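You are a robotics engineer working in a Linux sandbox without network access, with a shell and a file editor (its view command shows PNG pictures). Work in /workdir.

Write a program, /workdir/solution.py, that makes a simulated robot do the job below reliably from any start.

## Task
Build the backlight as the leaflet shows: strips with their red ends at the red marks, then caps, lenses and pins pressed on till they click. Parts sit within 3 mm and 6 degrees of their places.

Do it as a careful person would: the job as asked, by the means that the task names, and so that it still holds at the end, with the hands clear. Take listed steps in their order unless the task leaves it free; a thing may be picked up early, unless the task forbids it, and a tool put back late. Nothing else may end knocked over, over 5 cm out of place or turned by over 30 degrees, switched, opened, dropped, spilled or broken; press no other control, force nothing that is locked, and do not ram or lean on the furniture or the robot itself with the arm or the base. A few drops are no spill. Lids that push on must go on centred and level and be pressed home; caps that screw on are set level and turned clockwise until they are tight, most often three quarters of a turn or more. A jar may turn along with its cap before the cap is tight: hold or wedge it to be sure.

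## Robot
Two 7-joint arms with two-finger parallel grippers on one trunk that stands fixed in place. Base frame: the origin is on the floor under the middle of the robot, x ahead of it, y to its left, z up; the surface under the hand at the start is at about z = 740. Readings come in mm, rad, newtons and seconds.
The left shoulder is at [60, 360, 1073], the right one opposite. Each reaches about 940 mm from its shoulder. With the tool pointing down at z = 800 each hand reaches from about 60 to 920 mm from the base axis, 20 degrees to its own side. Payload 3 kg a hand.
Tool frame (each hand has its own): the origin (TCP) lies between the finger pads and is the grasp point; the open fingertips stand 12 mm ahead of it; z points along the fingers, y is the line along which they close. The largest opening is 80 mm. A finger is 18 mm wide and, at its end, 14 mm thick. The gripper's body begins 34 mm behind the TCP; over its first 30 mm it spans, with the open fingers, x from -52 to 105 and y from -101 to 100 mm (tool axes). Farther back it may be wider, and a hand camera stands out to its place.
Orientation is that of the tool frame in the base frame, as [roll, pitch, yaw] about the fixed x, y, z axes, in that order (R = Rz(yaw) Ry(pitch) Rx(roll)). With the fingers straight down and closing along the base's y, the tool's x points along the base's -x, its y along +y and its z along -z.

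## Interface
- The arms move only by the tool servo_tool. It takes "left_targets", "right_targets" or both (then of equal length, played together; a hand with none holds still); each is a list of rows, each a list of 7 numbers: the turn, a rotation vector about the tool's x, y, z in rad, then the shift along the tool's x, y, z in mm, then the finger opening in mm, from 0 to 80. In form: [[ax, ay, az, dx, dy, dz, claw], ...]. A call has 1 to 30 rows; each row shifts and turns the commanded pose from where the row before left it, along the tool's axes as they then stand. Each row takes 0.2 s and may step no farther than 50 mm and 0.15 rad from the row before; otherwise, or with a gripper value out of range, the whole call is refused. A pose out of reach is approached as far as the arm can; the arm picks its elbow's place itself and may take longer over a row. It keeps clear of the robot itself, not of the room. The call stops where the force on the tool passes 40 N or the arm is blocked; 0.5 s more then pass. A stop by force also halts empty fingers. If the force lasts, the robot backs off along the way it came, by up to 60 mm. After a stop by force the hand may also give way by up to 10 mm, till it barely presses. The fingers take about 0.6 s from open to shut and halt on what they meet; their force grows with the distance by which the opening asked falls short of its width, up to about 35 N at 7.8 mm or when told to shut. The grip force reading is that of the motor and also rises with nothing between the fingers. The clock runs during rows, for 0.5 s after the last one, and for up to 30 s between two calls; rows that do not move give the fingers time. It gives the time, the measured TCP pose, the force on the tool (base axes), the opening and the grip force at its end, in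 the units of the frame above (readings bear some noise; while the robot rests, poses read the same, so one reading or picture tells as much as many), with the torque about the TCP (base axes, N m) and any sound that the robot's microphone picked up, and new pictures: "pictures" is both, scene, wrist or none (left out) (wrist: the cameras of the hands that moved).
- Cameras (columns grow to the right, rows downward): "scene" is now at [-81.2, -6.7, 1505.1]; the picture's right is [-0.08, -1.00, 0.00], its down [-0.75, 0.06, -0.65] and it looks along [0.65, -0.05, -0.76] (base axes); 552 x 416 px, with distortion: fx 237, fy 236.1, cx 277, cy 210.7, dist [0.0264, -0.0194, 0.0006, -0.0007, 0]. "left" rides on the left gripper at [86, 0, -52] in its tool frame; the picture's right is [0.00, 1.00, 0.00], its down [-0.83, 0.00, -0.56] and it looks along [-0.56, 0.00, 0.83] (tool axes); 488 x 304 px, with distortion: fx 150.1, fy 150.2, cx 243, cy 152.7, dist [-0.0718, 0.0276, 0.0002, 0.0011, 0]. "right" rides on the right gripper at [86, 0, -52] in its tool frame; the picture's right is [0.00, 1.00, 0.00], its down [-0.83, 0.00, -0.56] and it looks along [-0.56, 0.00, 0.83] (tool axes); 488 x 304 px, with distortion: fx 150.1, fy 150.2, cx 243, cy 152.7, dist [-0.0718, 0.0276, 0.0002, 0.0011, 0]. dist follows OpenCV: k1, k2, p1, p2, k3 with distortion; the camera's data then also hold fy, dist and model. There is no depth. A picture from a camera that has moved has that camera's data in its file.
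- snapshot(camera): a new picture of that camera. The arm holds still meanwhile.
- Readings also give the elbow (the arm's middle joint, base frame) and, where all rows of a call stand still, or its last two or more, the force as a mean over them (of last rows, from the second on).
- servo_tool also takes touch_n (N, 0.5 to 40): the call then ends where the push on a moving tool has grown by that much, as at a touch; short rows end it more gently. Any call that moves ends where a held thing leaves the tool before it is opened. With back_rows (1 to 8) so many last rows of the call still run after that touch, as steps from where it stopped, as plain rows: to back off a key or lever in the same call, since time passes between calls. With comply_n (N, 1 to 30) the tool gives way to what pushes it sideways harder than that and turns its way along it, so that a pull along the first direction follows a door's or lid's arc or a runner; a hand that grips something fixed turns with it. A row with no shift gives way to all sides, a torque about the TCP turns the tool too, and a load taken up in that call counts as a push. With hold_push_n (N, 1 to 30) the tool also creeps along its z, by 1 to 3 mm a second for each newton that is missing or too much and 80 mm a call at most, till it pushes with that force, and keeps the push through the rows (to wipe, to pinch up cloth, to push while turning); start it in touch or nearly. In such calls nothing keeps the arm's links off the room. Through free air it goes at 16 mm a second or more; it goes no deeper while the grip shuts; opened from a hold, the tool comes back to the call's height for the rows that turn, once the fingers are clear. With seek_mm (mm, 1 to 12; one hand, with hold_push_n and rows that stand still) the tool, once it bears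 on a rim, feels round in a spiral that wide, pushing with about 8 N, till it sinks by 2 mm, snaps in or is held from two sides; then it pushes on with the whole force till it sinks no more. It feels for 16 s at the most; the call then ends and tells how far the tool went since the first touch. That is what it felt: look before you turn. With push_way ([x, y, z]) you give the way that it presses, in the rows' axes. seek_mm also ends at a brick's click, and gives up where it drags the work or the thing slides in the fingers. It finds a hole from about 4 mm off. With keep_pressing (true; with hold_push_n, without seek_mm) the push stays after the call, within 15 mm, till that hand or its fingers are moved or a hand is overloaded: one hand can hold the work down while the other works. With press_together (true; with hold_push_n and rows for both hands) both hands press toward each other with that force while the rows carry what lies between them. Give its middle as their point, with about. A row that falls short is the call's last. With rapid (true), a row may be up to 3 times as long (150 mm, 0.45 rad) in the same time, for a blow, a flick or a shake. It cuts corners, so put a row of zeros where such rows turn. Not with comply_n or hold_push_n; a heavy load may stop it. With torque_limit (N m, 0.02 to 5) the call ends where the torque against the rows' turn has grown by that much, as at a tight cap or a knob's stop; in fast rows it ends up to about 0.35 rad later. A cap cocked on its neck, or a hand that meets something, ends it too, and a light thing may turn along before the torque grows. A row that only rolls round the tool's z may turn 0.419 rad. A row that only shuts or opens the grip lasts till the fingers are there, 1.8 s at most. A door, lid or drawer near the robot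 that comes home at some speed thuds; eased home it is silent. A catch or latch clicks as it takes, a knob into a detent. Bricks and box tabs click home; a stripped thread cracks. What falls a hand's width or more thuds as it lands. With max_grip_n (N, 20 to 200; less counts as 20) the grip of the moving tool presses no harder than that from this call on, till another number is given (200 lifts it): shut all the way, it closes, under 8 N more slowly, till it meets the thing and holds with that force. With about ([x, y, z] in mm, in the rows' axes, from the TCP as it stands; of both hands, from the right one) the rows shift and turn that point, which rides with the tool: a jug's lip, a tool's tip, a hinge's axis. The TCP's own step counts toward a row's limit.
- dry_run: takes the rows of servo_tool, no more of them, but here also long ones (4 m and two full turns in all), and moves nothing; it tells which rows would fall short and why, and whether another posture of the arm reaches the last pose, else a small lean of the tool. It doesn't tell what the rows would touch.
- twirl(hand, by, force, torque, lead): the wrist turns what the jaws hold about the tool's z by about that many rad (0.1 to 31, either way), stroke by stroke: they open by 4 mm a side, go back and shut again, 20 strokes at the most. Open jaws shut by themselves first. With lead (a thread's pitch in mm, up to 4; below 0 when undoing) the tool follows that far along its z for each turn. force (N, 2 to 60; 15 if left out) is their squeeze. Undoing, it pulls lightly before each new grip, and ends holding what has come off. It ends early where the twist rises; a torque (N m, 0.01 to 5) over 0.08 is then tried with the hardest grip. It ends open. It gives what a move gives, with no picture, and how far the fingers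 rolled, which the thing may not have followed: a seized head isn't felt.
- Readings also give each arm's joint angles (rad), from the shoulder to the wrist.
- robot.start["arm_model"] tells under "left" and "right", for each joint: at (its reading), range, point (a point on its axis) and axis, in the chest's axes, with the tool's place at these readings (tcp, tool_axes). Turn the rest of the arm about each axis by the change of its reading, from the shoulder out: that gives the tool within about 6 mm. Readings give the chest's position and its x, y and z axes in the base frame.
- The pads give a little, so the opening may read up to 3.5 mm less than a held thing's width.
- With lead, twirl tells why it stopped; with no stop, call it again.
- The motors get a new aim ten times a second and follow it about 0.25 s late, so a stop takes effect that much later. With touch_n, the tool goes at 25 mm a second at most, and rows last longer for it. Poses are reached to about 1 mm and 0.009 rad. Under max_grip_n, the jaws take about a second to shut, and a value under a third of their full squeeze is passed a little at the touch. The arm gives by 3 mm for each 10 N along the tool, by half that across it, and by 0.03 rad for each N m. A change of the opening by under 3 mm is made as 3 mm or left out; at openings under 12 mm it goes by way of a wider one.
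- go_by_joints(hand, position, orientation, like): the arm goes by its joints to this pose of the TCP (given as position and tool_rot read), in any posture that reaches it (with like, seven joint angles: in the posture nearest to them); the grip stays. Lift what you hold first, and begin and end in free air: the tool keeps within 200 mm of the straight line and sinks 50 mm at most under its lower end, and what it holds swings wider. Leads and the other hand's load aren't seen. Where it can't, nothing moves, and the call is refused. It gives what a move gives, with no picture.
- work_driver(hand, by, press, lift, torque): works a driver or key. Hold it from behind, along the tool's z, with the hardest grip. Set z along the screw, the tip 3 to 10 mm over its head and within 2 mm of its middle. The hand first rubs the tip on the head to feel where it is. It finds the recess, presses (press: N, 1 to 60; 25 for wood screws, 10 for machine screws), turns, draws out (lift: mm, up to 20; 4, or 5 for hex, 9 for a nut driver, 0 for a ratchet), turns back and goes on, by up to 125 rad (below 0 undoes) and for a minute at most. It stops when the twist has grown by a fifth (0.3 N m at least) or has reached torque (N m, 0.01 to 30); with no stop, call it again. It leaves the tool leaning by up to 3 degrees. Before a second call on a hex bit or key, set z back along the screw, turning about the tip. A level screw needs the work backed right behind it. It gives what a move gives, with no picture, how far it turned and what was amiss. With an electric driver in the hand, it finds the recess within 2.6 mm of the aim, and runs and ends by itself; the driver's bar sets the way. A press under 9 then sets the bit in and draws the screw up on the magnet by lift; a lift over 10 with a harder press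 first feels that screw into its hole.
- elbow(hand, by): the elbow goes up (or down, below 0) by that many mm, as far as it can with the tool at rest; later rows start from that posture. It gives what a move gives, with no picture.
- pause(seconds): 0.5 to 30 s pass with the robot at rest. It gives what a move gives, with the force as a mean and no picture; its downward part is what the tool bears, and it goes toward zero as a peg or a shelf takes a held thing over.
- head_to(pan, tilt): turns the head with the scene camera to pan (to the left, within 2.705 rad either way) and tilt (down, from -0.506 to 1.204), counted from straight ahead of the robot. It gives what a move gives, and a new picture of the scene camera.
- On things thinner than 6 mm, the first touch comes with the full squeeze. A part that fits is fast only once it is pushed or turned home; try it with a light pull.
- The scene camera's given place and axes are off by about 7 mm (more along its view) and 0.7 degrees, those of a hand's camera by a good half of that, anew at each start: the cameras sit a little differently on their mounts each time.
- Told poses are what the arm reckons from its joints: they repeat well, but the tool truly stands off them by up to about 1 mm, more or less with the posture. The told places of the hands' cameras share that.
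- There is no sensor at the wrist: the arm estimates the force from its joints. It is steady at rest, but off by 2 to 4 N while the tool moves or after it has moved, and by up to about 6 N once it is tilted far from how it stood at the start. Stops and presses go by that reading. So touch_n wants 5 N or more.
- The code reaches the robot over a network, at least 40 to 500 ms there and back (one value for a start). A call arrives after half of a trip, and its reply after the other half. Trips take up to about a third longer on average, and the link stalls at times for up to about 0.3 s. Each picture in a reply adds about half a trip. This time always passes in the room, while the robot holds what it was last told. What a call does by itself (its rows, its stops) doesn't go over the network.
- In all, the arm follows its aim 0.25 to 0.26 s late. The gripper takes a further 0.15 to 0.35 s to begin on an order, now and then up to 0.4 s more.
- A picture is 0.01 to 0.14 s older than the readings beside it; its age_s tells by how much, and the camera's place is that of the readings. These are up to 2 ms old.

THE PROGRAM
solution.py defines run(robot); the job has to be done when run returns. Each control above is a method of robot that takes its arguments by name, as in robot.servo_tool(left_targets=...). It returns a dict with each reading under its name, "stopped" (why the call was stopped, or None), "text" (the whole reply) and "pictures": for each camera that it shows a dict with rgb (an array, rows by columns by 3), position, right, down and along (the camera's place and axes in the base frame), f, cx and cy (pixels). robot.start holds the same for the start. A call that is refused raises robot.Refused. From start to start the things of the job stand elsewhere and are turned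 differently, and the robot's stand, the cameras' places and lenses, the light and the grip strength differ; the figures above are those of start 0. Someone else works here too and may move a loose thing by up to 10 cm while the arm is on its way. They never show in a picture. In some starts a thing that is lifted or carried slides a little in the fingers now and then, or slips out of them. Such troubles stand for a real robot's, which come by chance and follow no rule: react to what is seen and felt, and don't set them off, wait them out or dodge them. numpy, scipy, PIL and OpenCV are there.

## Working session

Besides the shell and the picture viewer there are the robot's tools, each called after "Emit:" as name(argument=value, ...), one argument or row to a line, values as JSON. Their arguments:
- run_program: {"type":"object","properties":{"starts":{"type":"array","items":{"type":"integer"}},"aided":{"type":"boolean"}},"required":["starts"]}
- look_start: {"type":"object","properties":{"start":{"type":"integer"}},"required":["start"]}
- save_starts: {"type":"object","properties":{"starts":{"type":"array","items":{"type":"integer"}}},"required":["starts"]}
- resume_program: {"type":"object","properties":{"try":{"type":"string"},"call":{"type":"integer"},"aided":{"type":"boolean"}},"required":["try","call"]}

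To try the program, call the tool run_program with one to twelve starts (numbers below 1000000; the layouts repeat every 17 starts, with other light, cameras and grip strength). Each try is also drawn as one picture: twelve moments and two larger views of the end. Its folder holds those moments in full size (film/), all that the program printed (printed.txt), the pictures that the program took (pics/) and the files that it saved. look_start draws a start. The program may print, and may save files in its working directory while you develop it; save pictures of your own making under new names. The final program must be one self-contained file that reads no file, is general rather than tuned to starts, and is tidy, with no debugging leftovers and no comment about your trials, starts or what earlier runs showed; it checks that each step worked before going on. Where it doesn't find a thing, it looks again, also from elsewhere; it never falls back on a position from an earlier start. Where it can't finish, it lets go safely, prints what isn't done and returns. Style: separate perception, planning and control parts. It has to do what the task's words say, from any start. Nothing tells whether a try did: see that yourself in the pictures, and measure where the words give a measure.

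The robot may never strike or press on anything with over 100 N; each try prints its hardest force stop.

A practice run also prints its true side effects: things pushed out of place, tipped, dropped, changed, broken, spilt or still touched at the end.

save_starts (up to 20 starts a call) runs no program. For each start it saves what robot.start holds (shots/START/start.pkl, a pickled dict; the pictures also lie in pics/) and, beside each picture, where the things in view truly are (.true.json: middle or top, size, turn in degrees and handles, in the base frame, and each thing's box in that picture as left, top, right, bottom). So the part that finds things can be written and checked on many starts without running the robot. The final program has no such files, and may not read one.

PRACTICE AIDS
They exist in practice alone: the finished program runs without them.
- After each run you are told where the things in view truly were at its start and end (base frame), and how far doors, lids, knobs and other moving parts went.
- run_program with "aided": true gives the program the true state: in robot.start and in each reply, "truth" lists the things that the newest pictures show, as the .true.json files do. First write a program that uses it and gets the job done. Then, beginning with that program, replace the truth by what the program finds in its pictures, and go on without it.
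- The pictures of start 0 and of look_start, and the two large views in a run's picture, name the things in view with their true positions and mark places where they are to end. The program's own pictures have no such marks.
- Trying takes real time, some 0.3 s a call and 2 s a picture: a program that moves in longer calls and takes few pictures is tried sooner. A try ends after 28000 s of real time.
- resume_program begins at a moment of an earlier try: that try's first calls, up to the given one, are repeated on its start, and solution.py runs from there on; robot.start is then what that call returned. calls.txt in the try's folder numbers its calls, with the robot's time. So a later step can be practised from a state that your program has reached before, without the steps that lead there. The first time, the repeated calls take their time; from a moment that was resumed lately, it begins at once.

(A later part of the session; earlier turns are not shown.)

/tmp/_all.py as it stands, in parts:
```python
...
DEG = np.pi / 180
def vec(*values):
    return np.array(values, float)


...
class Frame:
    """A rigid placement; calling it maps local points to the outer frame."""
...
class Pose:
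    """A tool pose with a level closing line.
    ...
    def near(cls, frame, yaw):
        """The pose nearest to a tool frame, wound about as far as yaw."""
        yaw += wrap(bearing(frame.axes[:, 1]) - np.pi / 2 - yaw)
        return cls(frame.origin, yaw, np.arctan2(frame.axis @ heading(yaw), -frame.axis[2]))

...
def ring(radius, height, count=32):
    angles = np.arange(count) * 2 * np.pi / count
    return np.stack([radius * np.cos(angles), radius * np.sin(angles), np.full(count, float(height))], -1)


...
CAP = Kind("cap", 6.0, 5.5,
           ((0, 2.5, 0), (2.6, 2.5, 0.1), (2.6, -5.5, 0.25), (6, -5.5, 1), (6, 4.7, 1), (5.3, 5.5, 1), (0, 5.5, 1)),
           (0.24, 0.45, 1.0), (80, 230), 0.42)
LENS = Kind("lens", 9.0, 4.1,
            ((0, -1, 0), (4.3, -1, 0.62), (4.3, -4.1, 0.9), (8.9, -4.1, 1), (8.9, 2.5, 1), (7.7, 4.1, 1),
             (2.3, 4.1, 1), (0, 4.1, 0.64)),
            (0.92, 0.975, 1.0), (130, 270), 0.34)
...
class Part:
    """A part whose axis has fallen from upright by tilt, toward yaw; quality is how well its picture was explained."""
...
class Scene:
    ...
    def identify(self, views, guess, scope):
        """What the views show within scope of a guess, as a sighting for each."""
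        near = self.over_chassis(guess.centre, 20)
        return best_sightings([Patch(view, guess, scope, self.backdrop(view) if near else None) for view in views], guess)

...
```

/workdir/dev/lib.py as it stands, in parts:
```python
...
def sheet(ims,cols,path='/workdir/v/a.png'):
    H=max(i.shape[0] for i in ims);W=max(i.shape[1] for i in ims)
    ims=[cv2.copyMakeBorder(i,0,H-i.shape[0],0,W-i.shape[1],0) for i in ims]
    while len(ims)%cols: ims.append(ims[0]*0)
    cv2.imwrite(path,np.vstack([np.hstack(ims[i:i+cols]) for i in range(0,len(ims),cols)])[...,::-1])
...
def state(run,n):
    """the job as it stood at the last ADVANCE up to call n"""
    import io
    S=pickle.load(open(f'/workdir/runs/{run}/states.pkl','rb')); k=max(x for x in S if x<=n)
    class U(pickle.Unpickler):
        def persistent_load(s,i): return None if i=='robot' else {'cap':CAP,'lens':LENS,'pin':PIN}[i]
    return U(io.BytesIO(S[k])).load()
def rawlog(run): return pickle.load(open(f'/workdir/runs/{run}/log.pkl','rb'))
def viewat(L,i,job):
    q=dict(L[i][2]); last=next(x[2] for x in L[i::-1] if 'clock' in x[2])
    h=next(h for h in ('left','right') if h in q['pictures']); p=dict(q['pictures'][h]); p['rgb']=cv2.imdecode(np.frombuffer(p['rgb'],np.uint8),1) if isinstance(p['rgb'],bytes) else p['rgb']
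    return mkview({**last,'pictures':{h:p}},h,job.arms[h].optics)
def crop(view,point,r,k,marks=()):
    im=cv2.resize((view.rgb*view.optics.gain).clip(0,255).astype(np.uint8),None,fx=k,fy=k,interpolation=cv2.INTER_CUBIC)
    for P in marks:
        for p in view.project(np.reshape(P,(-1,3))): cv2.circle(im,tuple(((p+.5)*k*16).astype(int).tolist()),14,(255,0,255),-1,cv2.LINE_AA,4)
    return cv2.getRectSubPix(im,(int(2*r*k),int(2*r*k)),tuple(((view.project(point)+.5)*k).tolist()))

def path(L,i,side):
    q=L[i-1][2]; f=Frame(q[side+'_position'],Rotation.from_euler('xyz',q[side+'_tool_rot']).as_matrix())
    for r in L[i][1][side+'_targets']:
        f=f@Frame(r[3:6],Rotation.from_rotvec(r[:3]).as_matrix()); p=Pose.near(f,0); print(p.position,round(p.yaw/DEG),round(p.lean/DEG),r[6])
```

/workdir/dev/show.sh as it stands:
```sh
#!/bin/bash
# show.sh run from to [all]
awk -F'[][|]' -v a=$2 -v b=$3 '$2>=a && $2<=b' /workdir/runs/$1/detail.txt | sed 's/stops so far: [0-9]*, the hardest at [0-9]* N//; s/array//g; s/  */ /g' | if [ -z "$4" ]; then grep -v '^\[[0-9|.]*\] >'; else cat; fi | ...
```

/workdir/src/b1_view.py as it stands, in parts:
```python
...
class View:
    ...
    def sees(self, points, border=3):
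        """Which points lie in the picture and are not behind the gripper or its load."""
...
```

```bash
cd /workdir && cat src/b4_scene.py src/b3_parts.py
```

```text
# =============================================================================
# Perception: what is known to be where
# =============================================================================

class Relief:
    """The height of some things on the table, on a grid of 1 mm."""

    CORNER, SIZE = vec(100, -900), (1100, 1800)

    def __init__(self, table, pieces):
        """Each convex piece counts as high as its highest point."""
        self.heights = np.full(self.SIZE[::-1], table, np.float32)
        self.widened = {}
        for points in sorted(pieces, key=lambda piece: piece[:, 2].max()):
            hull = cv2.convexHull(np.round(points[:, :2] - self.CORNER).astype(np.int32))
            cv2.fillConvexPoly(self.heights, hull, max(table, float(points[:, 2].max())))

    def under(self, points, room=0):
        """The greatest height within room of each point."""
        if room not in self.widened:
            disc = cv2.getStructuringElement(cv2.MORPH_ELLIPSE if room < 8 else cv2.MORPH_RECT, (2 * room + 1,) * 2)
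            self.widened[room] = cv2.dilate(self.heights, disc)
        cells = np.clip(np.round(points[..., :2] - self.CORNER), 0, vec(*self.SIZE) - 1).astype(int)
        return self.widened[room][cells[..., 1], cells[..., 0]]

    def clears(self, points, room, headroom):
        return bool((points[:, 2] - self.under(points, room)).min() >= headroom)


@dataclass(eq=False)
class Seat:
    """A place in the chassis for a strip (kind None) or a part: where its origin belongs."""
    kind: Kind
    point: np.ndarray
    filled: bool = False

    def __str__(self):
        return f"{self.kind.name if self.kind else 'strip'} at ({self.point[0]:.0f}, {self.point[1]:.0f})"


class Scene:
    """The things on the table as last seen, and which seats are filled."""

    def __init__(self):
        self.table = NOMINAL_TABLE
        self.furniture, self.strips, self.parts = {}, [], []
        self.bare_table = self.table_edge = None
        self.seats = (
            [Seat(None, vec(0, y, LAID_STRIP_HEIGHT)) for y in RIB_ROWS]
            + [Seat(kind, vec(x, y, LAID_STRIP_HEIGHT + kind.half_height))
               for kind, xs in ((CAP, STRIP_HOLES), (LENS, DIODES)) for y in RIB_ROWS for x in xs]
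            + [Seat(PIN, vec(x, y, SOCKET_HEIGHT + PIN.half_height)) for x, y in SOCKETS])

    @property
    def chassis(self):
        return self.furniture["chassis"]

    def open_seats(self, kind):
        return [seat for seat in self.seats if seat.kind is kind and not seat.filled]

    def loose(self, kind):
        return self.strips if kind is None else [part for part in self.parts if part.kind is kind]

    def holes(self):
        """Where a pin can stand on its drum."""
        sockets = [self.chassis(seat.point) for seat in self.seats if seat.kind is PIN]
        return sockets + list(self.furniture["holder"](HOLDER_HOLES) if "holder" in self.furniture else [])

    def free_holes(self):
        return [hole for hole in self.holes() if not self.over_chassis(hole) and self.is_free(hole, PIN)]

    def is_free(self, point, kind, but=None):
        """Whether no loose part leaves too little room for one of that kind at a point."""
        return all(apart(point, part.centre) > part.kind.radius + kind.radius + 2.5
                   for part in self.parts if part is not but)

    def seat_under(self, part):
        """The open seat on which a part stands, or None."""
        return next((seat for seat in self.open_seats(part.kind)
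                     if part.upright and apart(self.chassis(seat.point), part.centre) < 2.5), None)

    def forget(self, thing):
        self.strips = [strip for strip in self.strips if strip is not thing]
        self.parts = [part for part in self.parts if part is not thing]

    def pieces(self, without=None, parts=True):
        things = [(frame, PIECES[name]) for name, frame in self.furniture.items()]
        things += [(self.chassis @ Frame(seat.point), seat.kind.pieces if seat.kind else STRIP_PIECES)
                   for seat in self.seats if seat.filled]
        things += [(strip, STRIP_PIECES) for strip in self.strips if strip is not without]
        things += [(part.frame, part.kind.pieces) for part in self.parts if parts and part is not without]
        return [frame(piece) for frame, pieces in things for piece in pieces]

    def ground(self):
        """What parts may rest on."""
        return Relief(self.table, self.pieces(parts=False))

    def survey(self, views):
        """Takes stock of everything from views that cover the table."""
        self.furniture.update(find_furniture(views, self.table))
        if "chassis" not in self.furniture:
            return
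        if not any(seat.kind and seat.filled for seat in self.seats):
            self.sort_strips(find_strips(views, self.table))
        overview = Overview(views, self.table)
        green = cv2.medianBlur((overview.votes(is_table) > 0).astype(np.uint8), 7)
        inland = cv2.erode(green, np.ones((21, 21), np.uint8), borderValue=0) > 0
        self.bare_table = overview.points[::10, ::10][inland[::10, ::10]]
        self.table_edge = cv2.convexHull(overview.points[inland][:, :2].astype(np.float32))
        unseen = [part for part in self.parts if not any(view.shows(part) for view in views)]
        self.parts = self.find_parts(views)
        self.parts += [part for part in unseen if all(apart(part.centre, other.centre) > 15 for other in self.parts)]

    def sort_strips(self, strips):
        """Tells the loose strips from those that still lie where they were laid."""
        laid = [seat for seat in self.seats if seat.kind is None and seat.filled]
        self.strips = [strip for strip in strips if all(self.strip_error(strip, seat) > 4.5 for seat in laid)]
        for seat in laid:
            seat.filled = any(self.strip_error(strip, seat) <= 4.5 for strip in strips)

    def strip_error(self, strip, seat):
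        """How far a strip's holes are from the feet of a seat's studs."""
        holes = np.array([(x, 0, 0) for x in STRIP_HOLES])
        return abs(strip(holes) - self.chassis(seat.point + holes)).max()

    def buried(self, strip):
        """Whether some other loose strip lies over a strip's place."""
        others = [other(piece) for other in self.strips if other is not strip for piece in STRIP_PIECES]
        face = strip(grid(np.arange(-STRIP_HALF[0], STRIP_HALF[0], 3), (-STRIP_HALF[1], 0, STRIP_HALF[1])))
        return bool((Relief(self.table, others).under(face) > face[..., 2] + 0.5).any())

    def over_chassis(self, points, margin=0.0):
        return (abs(self.chassis.inverse()(points)[..., :2]) < vec(*CHASSIS_HALF) + margin).all(-1)

    def inland(self, point):
        """How far a point lies from the table's edge."""
        return cv2.pointPolygonTest(self.table_edge, point[:2].tolist(), True) + 40

    def spots(self, view, ground):
        """Guesses at the blue and the pale parts in one view."""
        leaflet = [self.furniture["leaflet"](piece * (1, 1.1, 1)) for piece in PIECES["leaflet"]
                   if "leaflet" in self.furniture]
        pale = [self.chassis(slab(CHASSIS_HALF, WALL_HEIGHT))] + [
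            strip(slab(vec(*STRIP_HALF) + 3, PLUG_HEIGHT)) for strip in self.strips]
        rays = view.rays
        heights = self.table + vec(0.5, 5, 10, 15, 19, 25, 60, 120, 190, 250)
        samples = np.array([view.at_height(rays, height) for height in heights if height < view.camera.origin[2]])
        free = view.sees(samples[0], border=1)
        for kind, test, screens in ((CAP, is_blue, leaflet), (LENS, is_pale, leaflet + pale)):
            screened = (Relief(self.table, screens).under(samples, 2) > samples[..., 2]).any(0)
            for ray, pixels in view.blobs(test, rays, free & ~screened):
                path = view.at_height(ray, self.table + np.arange(40.0, 3, -1)[:, None])
                centre = path[np.argmax(path[:, 2] <= ground.under(path) + 5.5)]
                area = pixels * (np.linalg.norm(centre - view.camera.origin) / view.focal[0]) ** 2
                if pixels > 3 and 35 < area < 1500 and self.inland(centre) > 5:
                    yield Part(kind, centre)

    def strays(self, view):
        """Guesses at pale parts that have fallen into the chassis, as far as a view looks down into it."""
        eye = view.camera.origin
        if not self.open_seats(CAP) and self.over_chassis(eye, eye[2] - self.table):
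            for spot in self.backdrop(view).spots():
                if self.over_chassis(spot, -6) and unit(eye - spot)[2] > 0.72:
                    yield Part(LENS, spot)

    def review(self, view, centre, radius):
        """Brings the loose parts round a point up to date."""
        def covered(part):
            return apart(part.centre, centre) < radius and view.shows(part)

        found = self.find_parts([view], covered)
        self.parts = found + [part for part in self.parts if not covered(part)
                              and not any(self.shows_same(view, new, part) for new in found)]

    def find_parts(self, views, wanted=lambda guess: True):
        """The loose parts that the views show, each as told by the view that shows it best."""
        ground = self.ground()
        guesses = [(view, guess) for view in views for guess in (*self.spots(view, ground), *self.strays(view))
                   if wanted(guess)]
        guesses.sort(key=lambda pair: np.sum((pair[0].camera.origin - pair[1].centre) ** 2 * (3, 3, 1)))
        known = [Part(seat.kind, self.chassis(seat.point)) for seat in self.seats if seat.kind and seat.filled]
        parts = []
        for view, guess in guesses:
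            if not any(self.shows_same(view, guess, other) for other in known + parts):
                part = self.settle(self.identify([view], guess, 7), ground)
                if part.quality > 0.52 and not any(self.shows_same(view, part, other) for other in known + parts):
                    parts.append(part)
        return parts

    def identify(self, views, guess, scope):
        """What the views show within scope of a guess, as a sighting for each."""
        near = self.over_chassis(guess.centre, 20)
        return best_sightings([Patch(view, guess, scope, self.backdrop(view) if near else None) for view in views], guess)

    def backdrop(self, view):
        if view.backdrop is None:
            details = CHASSIS_DETAILS + [piece + seat.point for seat in self.seats if seat.filled
                                         for piece in (seat.kind.pieces if seat.kind else STRIP_DETAILS)]
            details += [block((STRIP_HOLES[1], STRIP_HALF[0] + 1), (y - STRIP_HALF[1], y + STRIP_HALF[1]),
                              LAID_STRIP_HEIGHT, FLOOR_HEIGHT) for y in RIB_ROWS if not self.open_seats(CAP)]
            view.backdrop = Backdrop(view, self.chassis_in(view) or self.chassis, details)
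        return view.backdrop

    @staticmethod
    def shows_same(view, part, other):
        offset = np.cross(other.centre - part.centre, unit(part.centre - view.camera.origin))
        return (part.kind is CAP) == (other.kind is CAP) and np.linalg.norm(offset) < other.kind.radius + 6

    def settle(self, sightings, ground):
        """The part that the sightings show, at the height that suits what it rests on."""
        part = sightings[0].part
        centre = triangulate(sightings, part.centre[2], 5.0)
        supports = np.unique(ground.under(centre + np.vstack([ring(3, 0, 8), ring(0, 0, 1)])))
        on_its_peg = part.kind is PIN and part.upright and all(apart(hole, centre) > 7 for hole in self.holes())
        height = min(supports + (-PEG_TIP[2] if on_its_peg else part.clearance), key=lambda z: abs(z - centre[2]))
        crossing = min(a.ray @ b.ray for a in sightings for b in sightings) < np.cos(20 * DEG)
        doubt = 5.0 if crossing and abs(height - centre[2]) > 3 else 0.6
        quality = np.mean([sighting.part.quality for sighting in sightings])
        return replace(part, centre=triangulate(sightings, height, doubt), quality=quality)

    def chassis_features(self, eye):
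        """The outline of all that is fixed in the chassis by now."""
        laid = [seat.point for seat in self.seats if seat.kind is None and seat.filled]
        covers = [seat.point for seat in self.seats if seat.kind and seat.filled]
        bare_rows = [y for y in RIB_ROWS if all(point[1] != y for point in laid)]
        strip, rim = strip_outline(), rim_outline(eye)
        steep = unit(eye - rim.points)[:, 2] > 0.5
        outline = Outline.join([chassis_outline(eye, bare_rows), rim.where(steep)]
                               + [over_the_wall(replace(strip, points=strip.points + point), eye) for point in laid])
        for point in covers:
            outline = outline.where(np.linalg.norm((outline.points - point)[:, :2], axis=1) > 7)
        return outline

    def chassis_in(self, view):
        """The chassis' frame as a view shows it, or None if it is not about where it was."""
        fits = []
        for shift in ((0, 0, 0), (5, 0, 0), (-5, 0, 0), (0, 5, 0), (0, -5, 0)):
            fits.append(fit_level([view], self.chassis_features, self.chassis @ Frame(shift), (2, 2, 0.7, 0.01),
                                  (6, 4, 2, 2)))
            if fits[-1][1].support > 0.8:
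                break
        frame, fit = max(fits, key=lambda pair: pair[1].support)
        return frame if fit.support > 0.48 and fit.count > 24 else None

    def track_chassis(self, view):
        """Follows the chassis as it creeps; returns what chassis_in does."""
        frame = self.chassis_in(view)
        if frame:
            self.furniture["chassis"] = Frame.level((*frame.origin[:2], self.table), frame.yaw)
        return frame

    def shows_filled(self, view, seat):
        """Whether a seat is seen to hold its part, or None if the view can't tell."""
        if seat.kind is None:
            strip = fit_strip([view], self.chassis @ Frame(seat.point), (2, 2, 3, 0.02, 0.03, 0.01))
            return strip is not None and self.strip_error(strip, seat) < 3
        top = self.chassis(seat.point + seat.kind.half_height * UP)
        if not view.sees(top + ring(12, 0, 6)).all():
            return None
        if seat.kind is CAP:
            return is_blue(view.colours(top + ring(2.5, 0, 8))).mean() > 0.7
        if seat.kind is PIN:
            return is_pale(view.colours(top + ring(4.5, 0, 12))).mean() > 0.5
        diode = self.chassis(seat.point + (DIODE_HEIGHT - LENS.half_height) * UP)
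        return is_yellow(view.colours(diode + ring(1.2, 0, 8))).mean() < 0.3


# =============================================================================
# Perception: the small parts
# =============================================================================

@functools.lru_cache
def surface(kind):
    """Dense points on a part, with their normals and albedos."""
    points, normals, albedos = [], [], []
    for (r0, z0, _), (r1, z1, albedo) in zip(kind.profile, kind.profile[1:]):
        length = np.hypot(r1 - r0, z1 - z0)
        for share in np.arange(0.15, length, 0.3) / length:
            radius = r0 + share * (r1 - r0)
            spokes = ring(1, 0, int(radius * 21) + 4)
            points.append(radius * spokes + (z0 + share * (z1 - z0)) * UP)
            normals.append((spokes * (z1 - z0) - (r1 - r0) * UP) / length)
            albedos.append(np.full(len(spokes), albedo))
    return np.vstack(points), np.vstack(normals), np.concatenate(albedos)


@dataclass
class Sighting:
    """A part as matched in the view from eye; gain is how much of the picture it explains."""
    part: Part
    eye: np.ndarray
    gain: float

    @property
    def ray(self):
        return unit(self.part.centre - self.eye)


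def running_median(image, known, half=30, stride=3):
    """The median of the known pixels within half of each one along its row."""
    padded = np.pad(np.where(known[..., None], image, np.nan), ((0, 0), (half, half), (0, 0)), constant_values=np.nan)
    windows = np.sort(sliding_window_view(padded, 2 * half + 1, axis=1)[:, ::stride])
    middle = np.isfinite(windows).sum(-1, keepdims=True) // 2
    medians = np.nan_to_num(np.take_along_axis(windows, middle, -1)[..., 0])
    return cv2.resize(medians, image.shape[1::-1])


class Backdrop:
    """How the chassis and its surroundings would look in a view with nothing small in them.

    The view is drawn as a plan.  All that is large runs along the chassis, or
    across it at the ends, so a running median that way leaves only that.
    """

    HALF = (200, 132)

    def __init__(self, view, chassis, details):
        self.eye, self.chassis = chassis.inverse()(view.camera.origin), chassis
        plan = grid(*(np.arange(-half, half + 1) for half in self.HALF), SOCKET_HEIGHT)
        self.points = chassis(plan)
        self.plain = np.ones(plan.shape[:2], np.float32)
        for piece in details:
            cv2.fillConvexPoly(self.plain, cv2.convexHull(self.cells(chassis(piece)).round().astype(np.int32)), 0)
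        self.plain = cv2.erode(self.plain, cv2.getStructuringElement(cv2.MORPH_ELLIPSE, (5, 5)))
        known = view.sees(self.points) & (self.plain > 0)
        colours = view.colours_at(view.project(self.points))
        ends = self.at_the_ends(plan)
        across = running_median(colours.swapaxes(0, 1), (known & ends).T).swapaxes(0, 1)
        self.colours = np.where(ends[..., None], across, running_median(colours, known & ~ends))
        self.difference = (colours - self.colours) * known[..., None]

    def at_the_ends(self, plan):
        """Which lines of sight pass the strips and meet the chassis, or the table, nearer to an end than to a side."""
        ends, met = np.zeros((2, *plan.shape[:2]), bool)
        for height in np.linspace(WALL_HEIGHT, 0, 15):
            points = self.eye + (plan - self.eye) * (height - self.eye[2]) / (SOCKET_HEIGHT - self.eye[2])
            x, y = (abs(points[..., k]) - CHASSIS_HALF[k] for k in (0, 1))
            ends = np.where(met, ends, x > y)
            met |= (np.maximum(x, y) < 0) & ((np.maximum(x, y) > -WALL_THICKNESS) | (height < FLOOR_HEIGHT))
        return ends & (abs(plan[..., 0]) > STRIP_HALF[0])

    def cells(self, points):
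        """Where the lines of sight to some points cross the plan."""
        rays = self.chassis.inverse()(points) - self.eye
        crossings = self.eye + rays * (SOCKET_HEIGHT - self.eye[2]) / np.minimum(rays[..., 2:], -1)
        return (crossings[..., :2] + self.HALF).astype(np.float32)

    def holds(self, point):
        return bool((abs(self.chassis.inverse()(point)[:2]) < CHASSIS_HALF).all())

    def behind(self, points, elsewhere):
        """The backdrop's colours behind some points, or else those given, and whether it is plain there."""
        cells = self.cells(points)
        colours = cv2.remap(self.colours, cells, None, cv2.INTER_LINEAR, np.float32(elsewhere), cv2.BORDER_TRANSPARENT)
        return colours, cv2.remap(self.plain, cells, None, cv2.INTER_NEAREST, borderValue=1)

    def spots(self):
        """The points at which something of a part's size differs most from the backdrop."""
        smooth = cv2.GaussianBlur(self.difference, (0, 0), 1.2)
        oddness = np.hypot(smooth @ BRIGHT, 3 * (smooth @ BLUE)) / (self.colours @ BRIGHT + 40)
        oddness = cv2.GaussianBlur(oddness.clip(0, 0.3), (0, 0), 5)
        return self.points[(oddness == cv2.dilate(oddness, np.ones((13, 13)))) & (oddness > 0.075)]


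class Patch:
    """A small square of a view, redrawn as if the camera faced it, in which parts are matched."""

    GRAIN = 0.5
    STAMP = 42
    SHADOW_WIDTH, SHADOW_DEPTH = 3.2, 0.8
    FAINTEST = 38000

    def __init__(self, view, part, scope, backdrop=None):
        centre, self.eye = part.centre, view.camera.origin
        ahead = unit(centre - self.eye)
        right = unit(np.cross(view.camera.axes[:, 1], ahead))
        self.frame = Frame(centre, np.stack([right, np.cross(ahead, right), ahead], -1))
        self.distance = np.linalg.norm(centre - self.eye)
        self.blur = 0.8 * self.distance / view.focal[0] / self.GRAIN
        self.scope = round(scope / self.GRAIN)
        steps = np.arange(-self.scope - 2 * self.STAMP, self.scope + 2 * self.STAMP + 1) * self.GRAIN
        points = self.frame(grid(steps, steps))
        rgb = view.colours_at(view.project(points))
        inner = np.s_[self.STAMP:-self.STAMP, self.STAMP:-self.STAMP]
        background = cv2.medianBlur(rgb.clip(0, 255).astype(np.uint8), 2 * self.STAMP + 1)[inner]
        background, plain = backdrop.behind(points[inner], background) if backdrop else (background, 1)
        on_white = bool(backdrop) and backdrop.holds(centre)
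        self.bounced_light = 0.15 * on_white
        # A cap, and all that lies on white, is told by its hue, so what a shadow could do counts for less.
        shadow = unit(np.median(background, axis=(0, 1)))
        discount = 0.8 if on_white else 0.7 if part.kind is CAP else 0.0
        self.metric = np.float32(np.eye(3) - discount * np.outer(shadow, shadow))
        self.background = background @ self.metric
        self.difference = rgb[inner] @ self.metric - self.background
        self.seen = np.float32(view.sees(points[inner]) * plain)

    def paint(self, offsets, shades, blur):
        """Draws points, given from the middle of the patch, the later over the earlier."""
        local = offsets @ self.frame.axes
        cells = np.round(local[:, :2] / (1 + local[:, 2:] / self.distance) / self.GRAIN).astype(int) + self.STAMP
        layer = np.zeros((2 * self.STAMP + 1,) * 2, np.float32)
        layer[tuple(cells.clip(0, 2 * self.STAMP).T[::-1])] = shades
        return cv2.GaussianBlur(layer, (0, 0), blur)

    def draw(self, part):
        """How a part in the middle of the patch, with its shadow, would cover it, and how light it would be."""
        points, normals, albedos = surface(part.kind)
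        turn = part.frame.axes
        facing = np.flatnonzero(normals @ (turn.T @ self.frame.axis) < 0.2)
        facing = facing[np.argsort(-points[facing] @ (turn.T @ self.frame.axis))]
        lights = vec(0.1, part.kind.side_light, 1) + self.bounced_light * vec(1, 1, 0)
        shades = albedos[facing] * np.interp(normals[facing] @ turn[2], (-1, 0, 1), lights)
        cover, light = (self.paint(points[facing] @ turn.T, layer, self.blur) for layer in (1, shades))
        footprint = points[normals @ turn[2] > 0.3] @ turn.T * (1, 1, 0) - part.clearance * UP
        shadow = self.paint(footprint, self.SHADOW_DEPTH, self.SHADOW_WIDTH / self.GRAIN)
        return cover + shadow * (1 - cover), light

    def match(self, part):
        """Slides a part's picture over the patch to where it explains most of what differs from the background."""
        def slide(image, stamp):
            return cv2.matchTemplate(image * self.seen, stamp, cv2.TM_CCORR)

        cover, light = self.draw(part)
        colour = np.float32(part.kind.colour) @ self.metric
        agreement = slide(self.difference @ colour, light) + slide(self.background @ colour, light * cover)
        energy = slide(np.float32(colour @ colour), light ** 2) + 1e-3
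        hiding = (2 * slide((self.difference * self.background).sum(-1), cover)
                  + slide((self.background ** 2).sum(-1), cover ** 2))
        brightness = (agreement / energy).clip(*part.kind.brightness)
        gains = 2 * brightness * agreement - brightness ** 2 * energy - hiding
        row, column = (index + 1 for index in np.unravel_index(gains[1:-1, 1:-1].argmax(), gains[1:-1, 1:-1].shape))
        shift = [index - self.scope + np.clip((a - c) / min(2 * (a - 2 * b + c), -1e-6), -1, 1)
                 for index, (a, b, c) in ((column, gains[row, column - 1:column + 2]),
                                          (row, gains[row - 1:row + 2, column]))]
        around = cv2.dilate((light > 0.1).astype(np.float32), np.ones((7, 7), np.uint8))
        window = np.s_[row:row + len(cover), column:column + len(cover)]
        total = ((self.difference[window] ** 2).sum(-1) * self.seen[window] * around).sum()
        shown = (self.seen[window] * light).sum() / light.sum()
        gain = gains[row, column] * self.GRAIN ** 2
        quality = gains[row, column] / (total + 1) if shown > 0.6 and gain > self.FAINTEST else 0.0
        return Sighting(replace(part, centre=self.frame(vec(*shift, 0) * self.GRAIN), quality=quality), self.eye, gain)


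def attitudes(kind):
    """The ways in which a part may rest on a level surface."""
    standing = [(0.0, 0.0)] if kind is PIN else [(0.0, 0.0), (0.0, np.pi)]
    return standing + [(yaw, np.pi / 2) for yaw in np.arange(0, 360, 20) * DEG]


def best_sightings(patches, guess):
    """Finds the kind and attitude that best explain all the patches; returns a sighting for each."""
    def merit(sightings):
        tilt = sightings[0].part.tilt
        likelihood = 1.0 if tilt in (0, np.pi) else 0.99 if tilt == np.pi / 2 else 0.94
        return likelihood * sum(sighting.gain for sighting in sightings)

    def best_of(trials):
        return max(([patch.match(trial) for patch in patches] for trial in trials), key=merit)

    def refined(best, *steps):
        for name, step in steps:
            part = best[0].part
            best = best_of(replace(part, **{name: getattr(part, name) + k * step * DEG}) for k in (0, -1, 1, -2, 2))
        return best

    kinds = [CAP] if guess.kind is CAP else [LENS, PIN]
    best = best_of(Part(kind, guess.centre, *attitude) for kind in kinds for attitude in attitudes(kind))
    if best[0].part.tilt == np.pi / 2:
        best = refined(best, ("yaw", 6), ("tilt", 15), ("yaw", 3))
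        best = refined(best, *[("tilt", 5)] * (best[0].part.tilt != np.pi / 2), ("yaw", 1.5))
    return best


def triangulate(sightings, height, doubt):
    """The point nearest to all the rays, given that it lies about that high."""
    normal, moment = np.outer(UP, UP) / doubt ** 2, UP * height / doubt ** 2
    for sighting in sightings:
        across = np.eye(3) - np.outer(sighting.ray, sighting.ray)
        weight = (250 / np.linalg.norm(sighting.part.centre - sighting.eye)) ** 2
        normal, moment = normal + weight * across, moment + weight * across @ sighting.eye
    return np.linalg.solve(normal, moment)


def strip_in_hand(view, hold):
    """Where a strip lies in the tool's frame, even if it has slid or swung between the pads, or None."""
    spread, best = (3, 1, 1.5, 0.02, 0.03, 0.01), (0.7, None)
    for shift, swing in itertools.product((0, -7, 7), vec(0, -4, 4, -9, 9, -15, 15) * DEG):
        guess = Frame((shift, 0, 0), rotation(0, swing, 0)) @ hold
        fit = fit_outline([view.of_load], strip_outline, nudged(view.tool @ guess), spread, (5, 3, 2, 2))
        if fit.support > best[0] and fit.count > 25:
            best = (fit.support, guess @ Frame.nudge(fit.values))
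        if best[0] > 0.82:
            break
    return best[1]
```

```bash
cd /workdir && python3 - <<'E'
import sys; sys.path.insert(0,'/workdir/dev')
from lib import *
L=rawlog('017_start37')
for i in range(303,309):
    n,k,q=L[i]; print(i,n,q.get('clock'),q.get('left_position'),q.get('left_opening'),q.get('heard'),q.get('stopped'))
for i in (305,306,307): print(i); path(L,i,'left')
for i in range(306,330):
    for t in L[i][2].get('truth') or []:
        if 'lens' in t['name'] and not (540<t['centre'][0]<680 and -10<t['centre'][1]<180): print(i,t['centre'],t['tilt'],end='; ')
E
```

```text
303 servo_tool 632.4 [671.0, 282.7, 756.8] 30.1 None None
304 servo_tool 633.8 [671.0, 282.7, 756.8] 15.4 None None
305 elbow 635.3 [670.3, 281.8, 756.7] 15.4 None None
306 servo_tool 638.3 [520.1, 300.3, 784.3] 15.4 None None
307 servo_tool 640.3 [520.2, 349.5, 798.8] 0.0 None stopped in row 6 (left hand): the held thing left the tool; the commanded pose is now the measured one
308 servo_tool 642.1 [520.1, 349.2, 843.6] 0.0 None None
305Traceback (most recent call last):
  File "<stdin>", line 6, in <module>
  File "/workdir/dev/lib.py", line 102, in path
    for r in L[i][1][side+'_targets']:
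             ~~~~~~~^^^^^^^^^^^^^^^^^
KeyError: 'left_targets'
```

```bash
cd /workdir && python3 - <<'E'
import sys; sys.path.insert(0,'/workdir/dev')
from lib import *
L=rawlog('017_start37')
for i in (307,): print(i); path(L,i,'left')
seen=set()
for i in range(306,536):
    for t in L[i][2].get('truth') or []:
        if 'lens' in t['name'] and 'holder' not in t['name'] and not (540<t['centre'][0]<680 and -10<t['centre'][1]<180):
            key=(tuple(t['centre']),t['tilt'])
            if key not in seen: seen.add(key); print(i,L[i][2]['clock'],t['centre'],t['tilt'])
for i in range(307,400):
    if L[i][2].get('heard'): print(i,L[i][2]['clock'],L[i][2]['heard'])
E
python3 - <<'E'
import sys,glob,os,pickle
sys.path.insert(0,'/workdir/dev')
from lib import *
# all natural drops so far
for run in sorted(glob.glob('/workdir/runs/01[3-7]*')):
    try: L=rawlog(os.path.basename(run))
    except Exception as e: continue
    for i,(n,k,q) in enumerate(L):
        if 'left the tool' in str(q.get('stopped')):
            side='left' if 'left_targets' in k else 'right'
            j=i-1
            while L[j][2].get(side+'_opening',0)>0 and abs(L[j-1][2].get(side+'_opening',0)-L[j][2].get(side+'_opening',0))<1.5: j-=1
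            p=Pose.near(Frame(q[side+'_position'],Rotation.from_euler('xyz',q[side+'_tool_rot']).as_matrix()),0)
            print(os.path.basename(run),i,side,'held',L[i-1][2][side+'_opening'],'for',round(q['clock']-L[j][2]['clock'],1),'s at',p.position,'lean',round(p.lean/DEG),q['stopped'][:18],q.get('heard'))
E
```

```text
307
[520.13 300.39 807.45] -90 -22 0.0
[520.16 312.74 806.54] -90 -29 0.0
[520.19 325.08 805.63] -90 -36 0.0
[520.21 337.43 804.73] -90 -43 0.0
[520.24 349.77 803.82] -90 -50 0.0
[520.2  349.68 780.2 ] -90 -50 0.0
[520.2  349.68 780.2 ] -90 -50 0.0
[520.2  349.68 780.2 ] -90 -50 0.0
[520.2  349.68 780.2 ] -90 -50 0.0
306 638.3 [691.0, 461.0, 744.0] 180
306 638.3 [521.0, 304.0, 769.0] 129
307 640.3 [537.0, 482.0, 751.0] 97
308 642.1 [629.0, 844.0, 245.0] 100
309 642.9 [682.0, 928.0, 10.0] 101
325 698.8 [751.0, 467.0, 744.0] 180
341 762.1 [753.0, 466.0, 744.0] 179
342 765.6 [747.0, 515.0, 774.0] 124
343 768.4 [720.0, 561.0, 771.0] 96
344 770.3 [720.0, 561.0, 749.0] 96
345 771.3 [719.0, 559.0, 749.0] 90
386 922.8 [735.0, 505.0, 777.0] 33
387 925.5 [720.0, 561.0, 772.0] 6
388 927.6 [720.0, 560.0, 749.0] 6
389 929.1 [720.0, 562.0, 744.0] 0
309 642.9 thud, thud
013_start18 179 left held 16.3 for 1.6 s at [689.7  95.7 800.6] lean 0 stopped in row 4 ( None
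013_start18 343 left held 16.6 for 1.6 s at [742.1 275.9 799.5] lean 0 stopped in row 4 ( None
013_start20 450 left held 16.5 for 5.5 s at [679.7 542.  801.5] lean -46 stopped in row 5 ( None
013_start21 58 right held 10.8 for 3.3 s at [652.2  59.9 799.6] lean 0 stopped in row 14  None
013_start21 154 right held 10.5 for 1.9 s at [ 798.3 -239.4  802.1] lean 10 stopped in row 7 ( None
013_start21 194 right held 9.9 for 2.4 s at [ 727.3 -141.2  801.4] lean -10 stopped in row 6 ( None
013_start21 369 left held 11.2 for 1.4 s at [527.8 146.9 805.2] lean -42 stopped in row 3 ( None
013_start21 455 left held 11.5 for 5.3 s at [706.9 361.4 802.2] lean -10 stopped in row 7 ( None
013_start22 187 left held 16.6 for 2.2 s at [657.  126.5 800.7] lean 0 stopped in row 7 ( None
013_start23 41 right held 18.7 for 3.4 s at [591.4 -65.9 808.7] lean 0 stopped in row 6 ( None
013_start23 70 right held 18.7 for 3.3 s at [ 619.3 -167.6  810.2] lean 0 stopped in row 5 ( None
013_start24 277 right held 11.0 for 2.8 s at [ 522.1 -367.7  802.9] lean 20 stopped in row 11  None
013_start24 480 right held 11.0 for 2.2 s at [ 476.9 -315.8  803.5] lean 20 stopped in row 8 ( None
013_start31 91 right held 18.7 for 111.0 s at [ 492.8 -367.8  943.1] lean -18 stopped in row 6 ( None
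014_start23 42 right held 10.8 for 5.2 s at [ 686.2 -163.5  801. ] lean 0 stopped in row 5 ( None
015_start18 257 left held 8.8 for 13.0 s at [556.4 -82.7 771.1] lean 2 stopped in row 1 ( None
015_start24 275 left held 10.8 for 1.6 s at [ 500.6 -125.   771.2] lean 0 stopped in row 3 ( None
015_start26 33 right held 18.9 for 9.0 s at [567.8 -99.3 846.8] lean 0 stopped in row 4 ( None
015_start31 212 left held 11.3 for 1.5 s at [695.4 182.5 807.5] lean 0 stopped in row 5 ( None
016_start26 162 left held 11.3 for 91.3 s at [566.1 -51.3 776.9] lean 0 stopped in row 4 ( None
017_start37 307 left held 15.4 for 6.5 s at [520.2 349.5 798.8] lean -50 stopped in row 6 ( None
017_start38 412 left held 11.5 for 1.5 s at [644.  100.7 805.9] lean 0 stopped in row 5 ( None
017_start43 149 right held 11.0 for 3.0 s at [ 554.  -209.5  800.2] lean 10 stopped in row 10  None
017_start45 40 right held 18.6 for 2.6 s at [ 654.2 -283.2  810.6] lean 0 stopped in row 11  None
017_start50 138 right held 11.0 for 1.8 s at [ 643.3 -332.4  801.8] lean 10 stopped in row 5 ( None
```

```bash
cd /workdir && W=230 dev/show.sh 017_start50 134 220 | grep -v 'ADVANCE' | sed "s/'lea'.*strips/strips/" | head -24; python3 - <<'E'
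import sys; sys.path.insert(0,'/workdir/dev')
from lib import *
L=rawlog('017_start50'); job=state('017_start50',150)
seen=set()
for i in range(136,300):
    for t in L[i][2].get('truth') or []:
        if 'cap' in t['name']:
            key=(tuple(t['centre']),t['tilt'])
            if key not in seen: seen.add(key); print(i,L[i][2]['clock'],t['centre'],t['tilt'])
print([ (i,L[i][2]['right_position']) for i in range(148,156) if L[i][2]['pictures']])
E
```

```text
[134|336.1] INSPECT right cap[ 618.3 -465.7 745.8] t0 y0 q0.97 T cap d[-0.3 -0.3 -0.8] t0 y-15.0
[135|344.1] examine 2 cap[ 618.1 -465.6 746.2] t0 y0 q0.87 q [0.98, 0.76] T cap d[-0.1 -0.4 -1.2] t0 y-15.0
[136|346.6] lower right (619,-470,756.0 y105 l10) over -0.2 xy [0.3 0.1] yaw -0.28 F [0.3 1.8 1.1] CLICK
[137|347.9] grip 11.0 [-3. 0. 10.3] seating
[138|349.7] !! Trying again: the right hand lost its load.
[152|384.6] SURVEY 740.3 {'cha': (716, -5, -93), strips 0 {'cap': 2, 'lens': 9, 'pin': 3} pin[ 585.2 -223. 764.8] t90 y-78 q0.56
[153|397.7] INSPECT right cap[ 569. -372.2 745.8] t0 y0 q0.96 T cap d[ 0. -0.8 -0.8] t0 y-40.0
[154|408.8] !! Trying again: a cap is not where it was.
[168|446.9] SURVEY 740.3 {'cha': (716, -5, -93), strips 0 {'cap': 2, 'lens': 9, 'pin': 5} pin[ 587.1 -318.2 764.8] t90 y-83 q0.52 pin[ 587.2
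[169|462.1] INSPECT right cap[ 628.6 -408.6 757.8] t0 y0 q0.99 T cap d[-0.6 -1.4 -0.8] t0 y-7.0
[170|467.3] examine 2 cap[ 628. -408.7 757.9] t0 y0 q0.94 q [0.99, 0.89] T cap d[ 0. -1.3 -0.9] t0 y-7.0
[171|469.8] lower right (629,-412,767.5 y105 l10) over 0.0 xy [0.3 0.5] yaw 0.02 F [-0.3 0.4 1.3] CLICK
[172|471.4] grip 11.0 [-1.1 0. 10. ] seating
[173|475.6] chassis (([714.9, -5. , 740.5]), -93.2)
[174|478.0] lower right (721,110,768.6 y75 l10) over 1.5 xy [0.1 0.1] yaw 0.19 F [1.5 1. 1. ] touch 
[180|483.6] PRESS 27 4/0@1.5 8/3@1.4 10/0@1.3 13/2@1.3 16/5@1.2 18/4@0.2! xy [0.5 0.5] op 10.9
[183|488.0] SEATED 8
[184|492.1] INSPECT right cap[ 567.7 -371.8 745.8] t0 y0 q0.96 T cap d[ 1.3 -1.2 -0.8] t0 y-40.0
[185|502.3] !! Trying again: a cap is not where it was.
[198|537.2] SURVEY 740.3 {'cha': (715, -5, -93), strips 0 {'cap': 1, 'lens': 9, 'pin': 7} pin[ 587.4 -324.3 765.8] t70 y77 q0.64 pin[ 586.4 
[199|551.0] INSPECT right cap[ 568.9 -372. 745.8] t0 y0 q0.96 T cap d[ 0.1 -1. -0.8] t0 y-40.0
[200|563.0] !! Trying again: a cap is not where it was.
[213|598.4] SURVEY 740.3 {'cha': (715, -5, -93), strips 0 {'cap': 1, 'lens': 9, 'pin': 3} pin[ 584.3 -220.6 765.9] t130 y-89 q0.52
[214|611.3] INSPECT right cap[ 568.9 -372.3 745.8] t0 y0 q0.97 T cap d[ 0.1 -0.7 -0.8] t0 y-40.0
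136 346.6 [649.0, -137.0, 759.0] 0
136 346.6 [768.0, -144.0, 759.0] 0
136 346.6 [569.0, -373.0, 745.0] 0
136 346.6 [618.0, -466.0, 745.0] 0
136 346.6 [646.0, -397.0, 746.0] 0
137 347.9 [618.0, -466.0, 746.0] 0
138 349.7 [708.0, -140.0, 759.0] 0
138 349.7 [628.0, -410.0, 757.0] 0
142 359.4 [663.0, 116.0, 759.0] 0
172 471.4 [628.0, -410.0, 758.0] 0
173 475.6 [722.0, 112.0, 778.0] 0
174 478.0 [648.0, -137.0, 759.0] 0
174 478.0 [662.0, 115.0, 759.0] 0
174 478.0 [722.0, 112.0, 760.0] 0
177 480.8 [722.0, 112.0, 760.0] 1
180 483.6 [722.0, 112.0, 759.0] 1
181 484.9 [722.0, 112.0, 759.0] 0
[(149, [709.3, -408.7, 944.2]), (150, [679.3, -107.9, 944.6]), (151, [439.3, -108.5, 944.1]), (152, [449.8, -408.8, 943.1]), (153, [620.1, -403.4, 790.5]), (154, [567.2, -372.6, 778.4])]
```

```bash
cd /workdir && python3 - <<'E'
import sys; sys.path.insert(0,'/workdir/dev')
from lib import *
L=rawlog('017_start50'); job=state('017_start50',153); sc=job.scene
ims=[]
for i in (153,154,185):
    v=viewat(L,i,job); p=Part(CAP,vec(569,-372.2,745.8))
    s=sc.identify([v],p,6)[0]; print(i,s.part.quality,s.gain,s.part.centre,s.part.tilt,Pose.near(v.tool,0).yaw/DEG,Pose.near(v.tool,0).lean/DEG,v.sees(p.centre+ring(6,0,8)),L[i][2]['right_opening'])
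    ims.append(crop(v,p.centre,50,4))
L=rawlog('017_start37'); job=state('017_start37',347); sc=job.scene
for i in (348,349,383):
    v=viewat(L,i,job); p=Part(LENS,vec(718.3,558.7,749.4))
    s=sc.identify([v],p,6)[0]; print(i,s.part.quality,s.gain,s.part.centre,s.part.tilt,Pose.near(v.tool,0).yaw/DEG,Pose.near(v.tool,0).lean/DEG,v.sees(p.centre+ring(6,0,8)),L[i][2]['left_opening'])
    ims.append(crop(v,p.centre,50,4))
sheet(ims,3)
E
sed -n 1,140p src/b1_view.py
```

```text
153 0.9654993 888255.1 [ 568.98 -372.17  745.8 ] 0.0 -29.929726746773508 -21.82969846088506 [ True  True  True  True  True  True  True  True] 30.1
154 0.0 -73519.19 [ 566.09 -372.79  750.65] 1.5707963267948966 164.95730125633995 19.996271021473596 [ True  True  True  True  True  True  True  True] 24.0
185 0.0 -149763.4 [ 566.51 -372.96  751.38] 1.5707963267948966 164.9194339452039 29.9659727716046 [ True  True  True  True  True  True  True  True] 19.8
348 0.91760695 6.561354e+06 [718.56 558.96 749.28] 1.5707963267948966 -78.58153019920219 8.365186674854462 [ True  True  True  True  True  True  True  True] 29.6
349 0.31718105 595465.5 [719.61 558.96 749.29] 1.5707963267948966 -78.5650130677021 35.18090590471022 [ True  True  True  True  True  True  True  True] 29.6
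383 0.35297614 508876.25 [719.58 559.07 749.35] 1.5707963267948966 -73.95045761256458 35.00777833570712 [ True  True  True  True  True  True  True  True] 29.6


# =============================================================================
# Perception: pictures and outline fitting
# =============================================================================

# Colour mixes in which the inside of an outline is brighter than its outside.
BRIGHT = vec(1, 1, 1) / 3
DARK = -BRIGHT
PALE = vec(1, 0, 0)
RED = vec(1, -0.5, -0.5)
BLUE = vec(-0.5, -0.5, 1)
YELLOW = vec(0.5, 0.5, -1)
NOT_GREEN = vec(2, -1.8, 0)
# Stands for an outline whose inside may differ from its outside in any way.
ANY = np.zeros(3)

TABLE_COLOUR = vec(70, 105, 97)


def colour_test(reds, blues, greens=(0, 999)):
    """A test for colours whose red and blue, as shares of green, and whose green lie in those ranges."""
    def test(rgb):
        red, green, blue = np.moveaxis(rgb + 2, -1, 0)
        return ((reds[0] * green < red) & (red < reds[1] * green) & (blues[0] * green < blue)
                & (blue < blues[1] * green) & (greens[0] < green) & (green < greens[1]))
    return test


is_table = colour_test((0.5, 0.79), (0.8, 1.06), (35, 170))
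is_neutral = colour_test((0.82, 1.12), (0.8, 1.15), (62, 999))
is_pale = colour_test((0.82, 1.12), (0.78, 1.15), (125, 999))
is_black = colour_test((0.8, 1.3), (0.9, 1.4), (0, 66))
is_wood = colour_test((1.08, 1.7), (0.35, 0.86))
is_blue = colour_test((0, 1.0), (1.35, 99), (20, 999))
is_red = colour_test((1.9, 99), (0.6, 2.0), (15, 999))
is_yellow = colour_test((1.02, 1.6), (0, 0.7), (70, 999))


@dataclass
class Optics:
    """What has been learnt about one camera: its mount error and colour cast."""
    mount: Frame = field(default_factory=Frame)
    gain: np.ndarray = field(default_factory=lambda: np.ones(3))
    calibrated: bool = False

    @property
    def doubt(self):
        """How far off the gripper may seem to be."""
        return 1.0 if self.calibrated else 5.0


class View:
    """One picture of a hand camera, with the tool's pose and the points of its load at that moment."""

    def __init__(self, picture, optics, tool, opening, load=()):
        self.rgb = np.asarray(picture["rgb"], np.float32)
        self.optics, self.tool = optics, tool
        self.gripper_boxes = [*finger_boxes(opening), PALM_BOX]
        self.load_boxes = [(load.min(0), load.max(0))] if len(load) else []
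        left, _, right = np.linalg.svd(
            np.array([picture["right"], picture["down"], picture["along"]], float).T)
        self.told = Frame(picture["position"], left @ right)
        self.focal = vec(picture["f"], picture.get("fy", picture["f"]))
        self.centre = vec(picture["cx"], picture["cy"])
        self.distortion = np.asarray(picture.get("dist", np.zeros(5)), float)
        self.backdrop = None

    @property
    def camera(self):
        return self.told @ self.optics.mount

    @property
    def of_load(self):
        """The same view for looking at the load instead of past it."""
        view = copy.copy(self)
        view.load_boxes = []
        return view

    def project(self, points):
        local = self.camera.inverse()(points)
        depth = np.maximum(local[..., 2], 1.0)
        x, y = local[..., 0] / depth, local[..., 1] / depth
        k1, k2, p1, p2, k3 = self.distortion
        r2 = x * x + y * y
        bulge = 1 + r2 * (k1 + r2 * (k2 + r2 * k3))
        bent = np.stack([x * bulge + 2 * p1 * x * y + p2 * (r2 + 2 * x * x),
                         y * bulge + p1 * (r2 + 2 * y * y) + 2 * p2 * x * y], -1)
        return np.clip(bent * self.focal + self.centre, -1e4, 1e4)

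    def sees(self, points, border=3):
        """Which points lie in the picture and are not behind the gripper or its load."""
        pixels = self.project(points)
        size = vec(*self.rgb.shape[1::-1])
        seen = ((pixels > border) & (pixels < size - 1 - border)).all(-1)
        to_tool = self.tool.inverse()
        eye = to_tool(self.camera.origin)
        step = 1 / (to_tool(np.asarray(points, float)[seen]) - eye + 1e-9)
        free = np.ones(len(step), bool)
        for low, high in self.gripper_boxes + self.load_boxes:
            a = (low - self.optics.doubt - eye) * step
            b = (high + self.optics.doubt - eye) * step
            enter, leave = np.minimum(a, b).max(-1), np.maximum(a, b).min(-1)
            free &= (enter > leave) | (enter > 1) | (leave < 0)
        seen[seen] = free
        return seen

    def shows(self, part):
        return self.sees(part.centre + ring(12, 0, 6)).all() and unit(self.camera.origin - part.centre)[2] > 0.5

    @property
    def rays(self):
        """The direction of every pixel."""
        height, width, _ = self.rgb.shape
        flat = (grid(range(width), range(height))[..., :2] - self.centre) / self.focal
        flat = cv2.undistortPoints(flat.reshape(-1, 1, 2), np.eye(3), self.distortion).reshape(height, width, 2)
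        return unit(np.dstack([flat, np.ones((height, width))]) @ self.camera.axes.T)

    def at_height(self, rays, height):
        eye = self.camera.origin
        return eye + rays * (height - eye[2]) / np.minimum(rays[..., 2:], -0.01)

    def blobs(self, test, rays, allowed=True):
        """The mean ray and the number of pixels of each region that passes a colour test."""
        mask = test(self.rgb * self.optics.gain) & allowed & (rays[..., 2] < -0.45)
        count, labels = cv2.connectedComponents(mask.astype(np.uint8))
        sums = np.stack([np.bincount(labels[mask], rays[mask][:, k], count) for k in range(3)], -1)
        return list(zip(unit(sums), np.bincount(labels[mask], minlength=count)))[1:]

    def colours_at(self, pixels):
        pixels = pixels.astype(np.float32)
        return self.optics.gain.astype(np.float32) * cv2.remap(
            self.rgb, pixels[..., 0], pixels[..., 1], cv2.INTER_LINEAR,
            borderMode=cv2.BORDER_REPLICATE)

    def colours(self, points):
        """The colours of those points that can be seen."""
        points = np.asarray(points, float).reshape(-1, 3)
        points = points[self.sees(points)]
        return self.colours_at(self.project(points)[None])[0] if len(points) else np.zeros((0, 3))
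```

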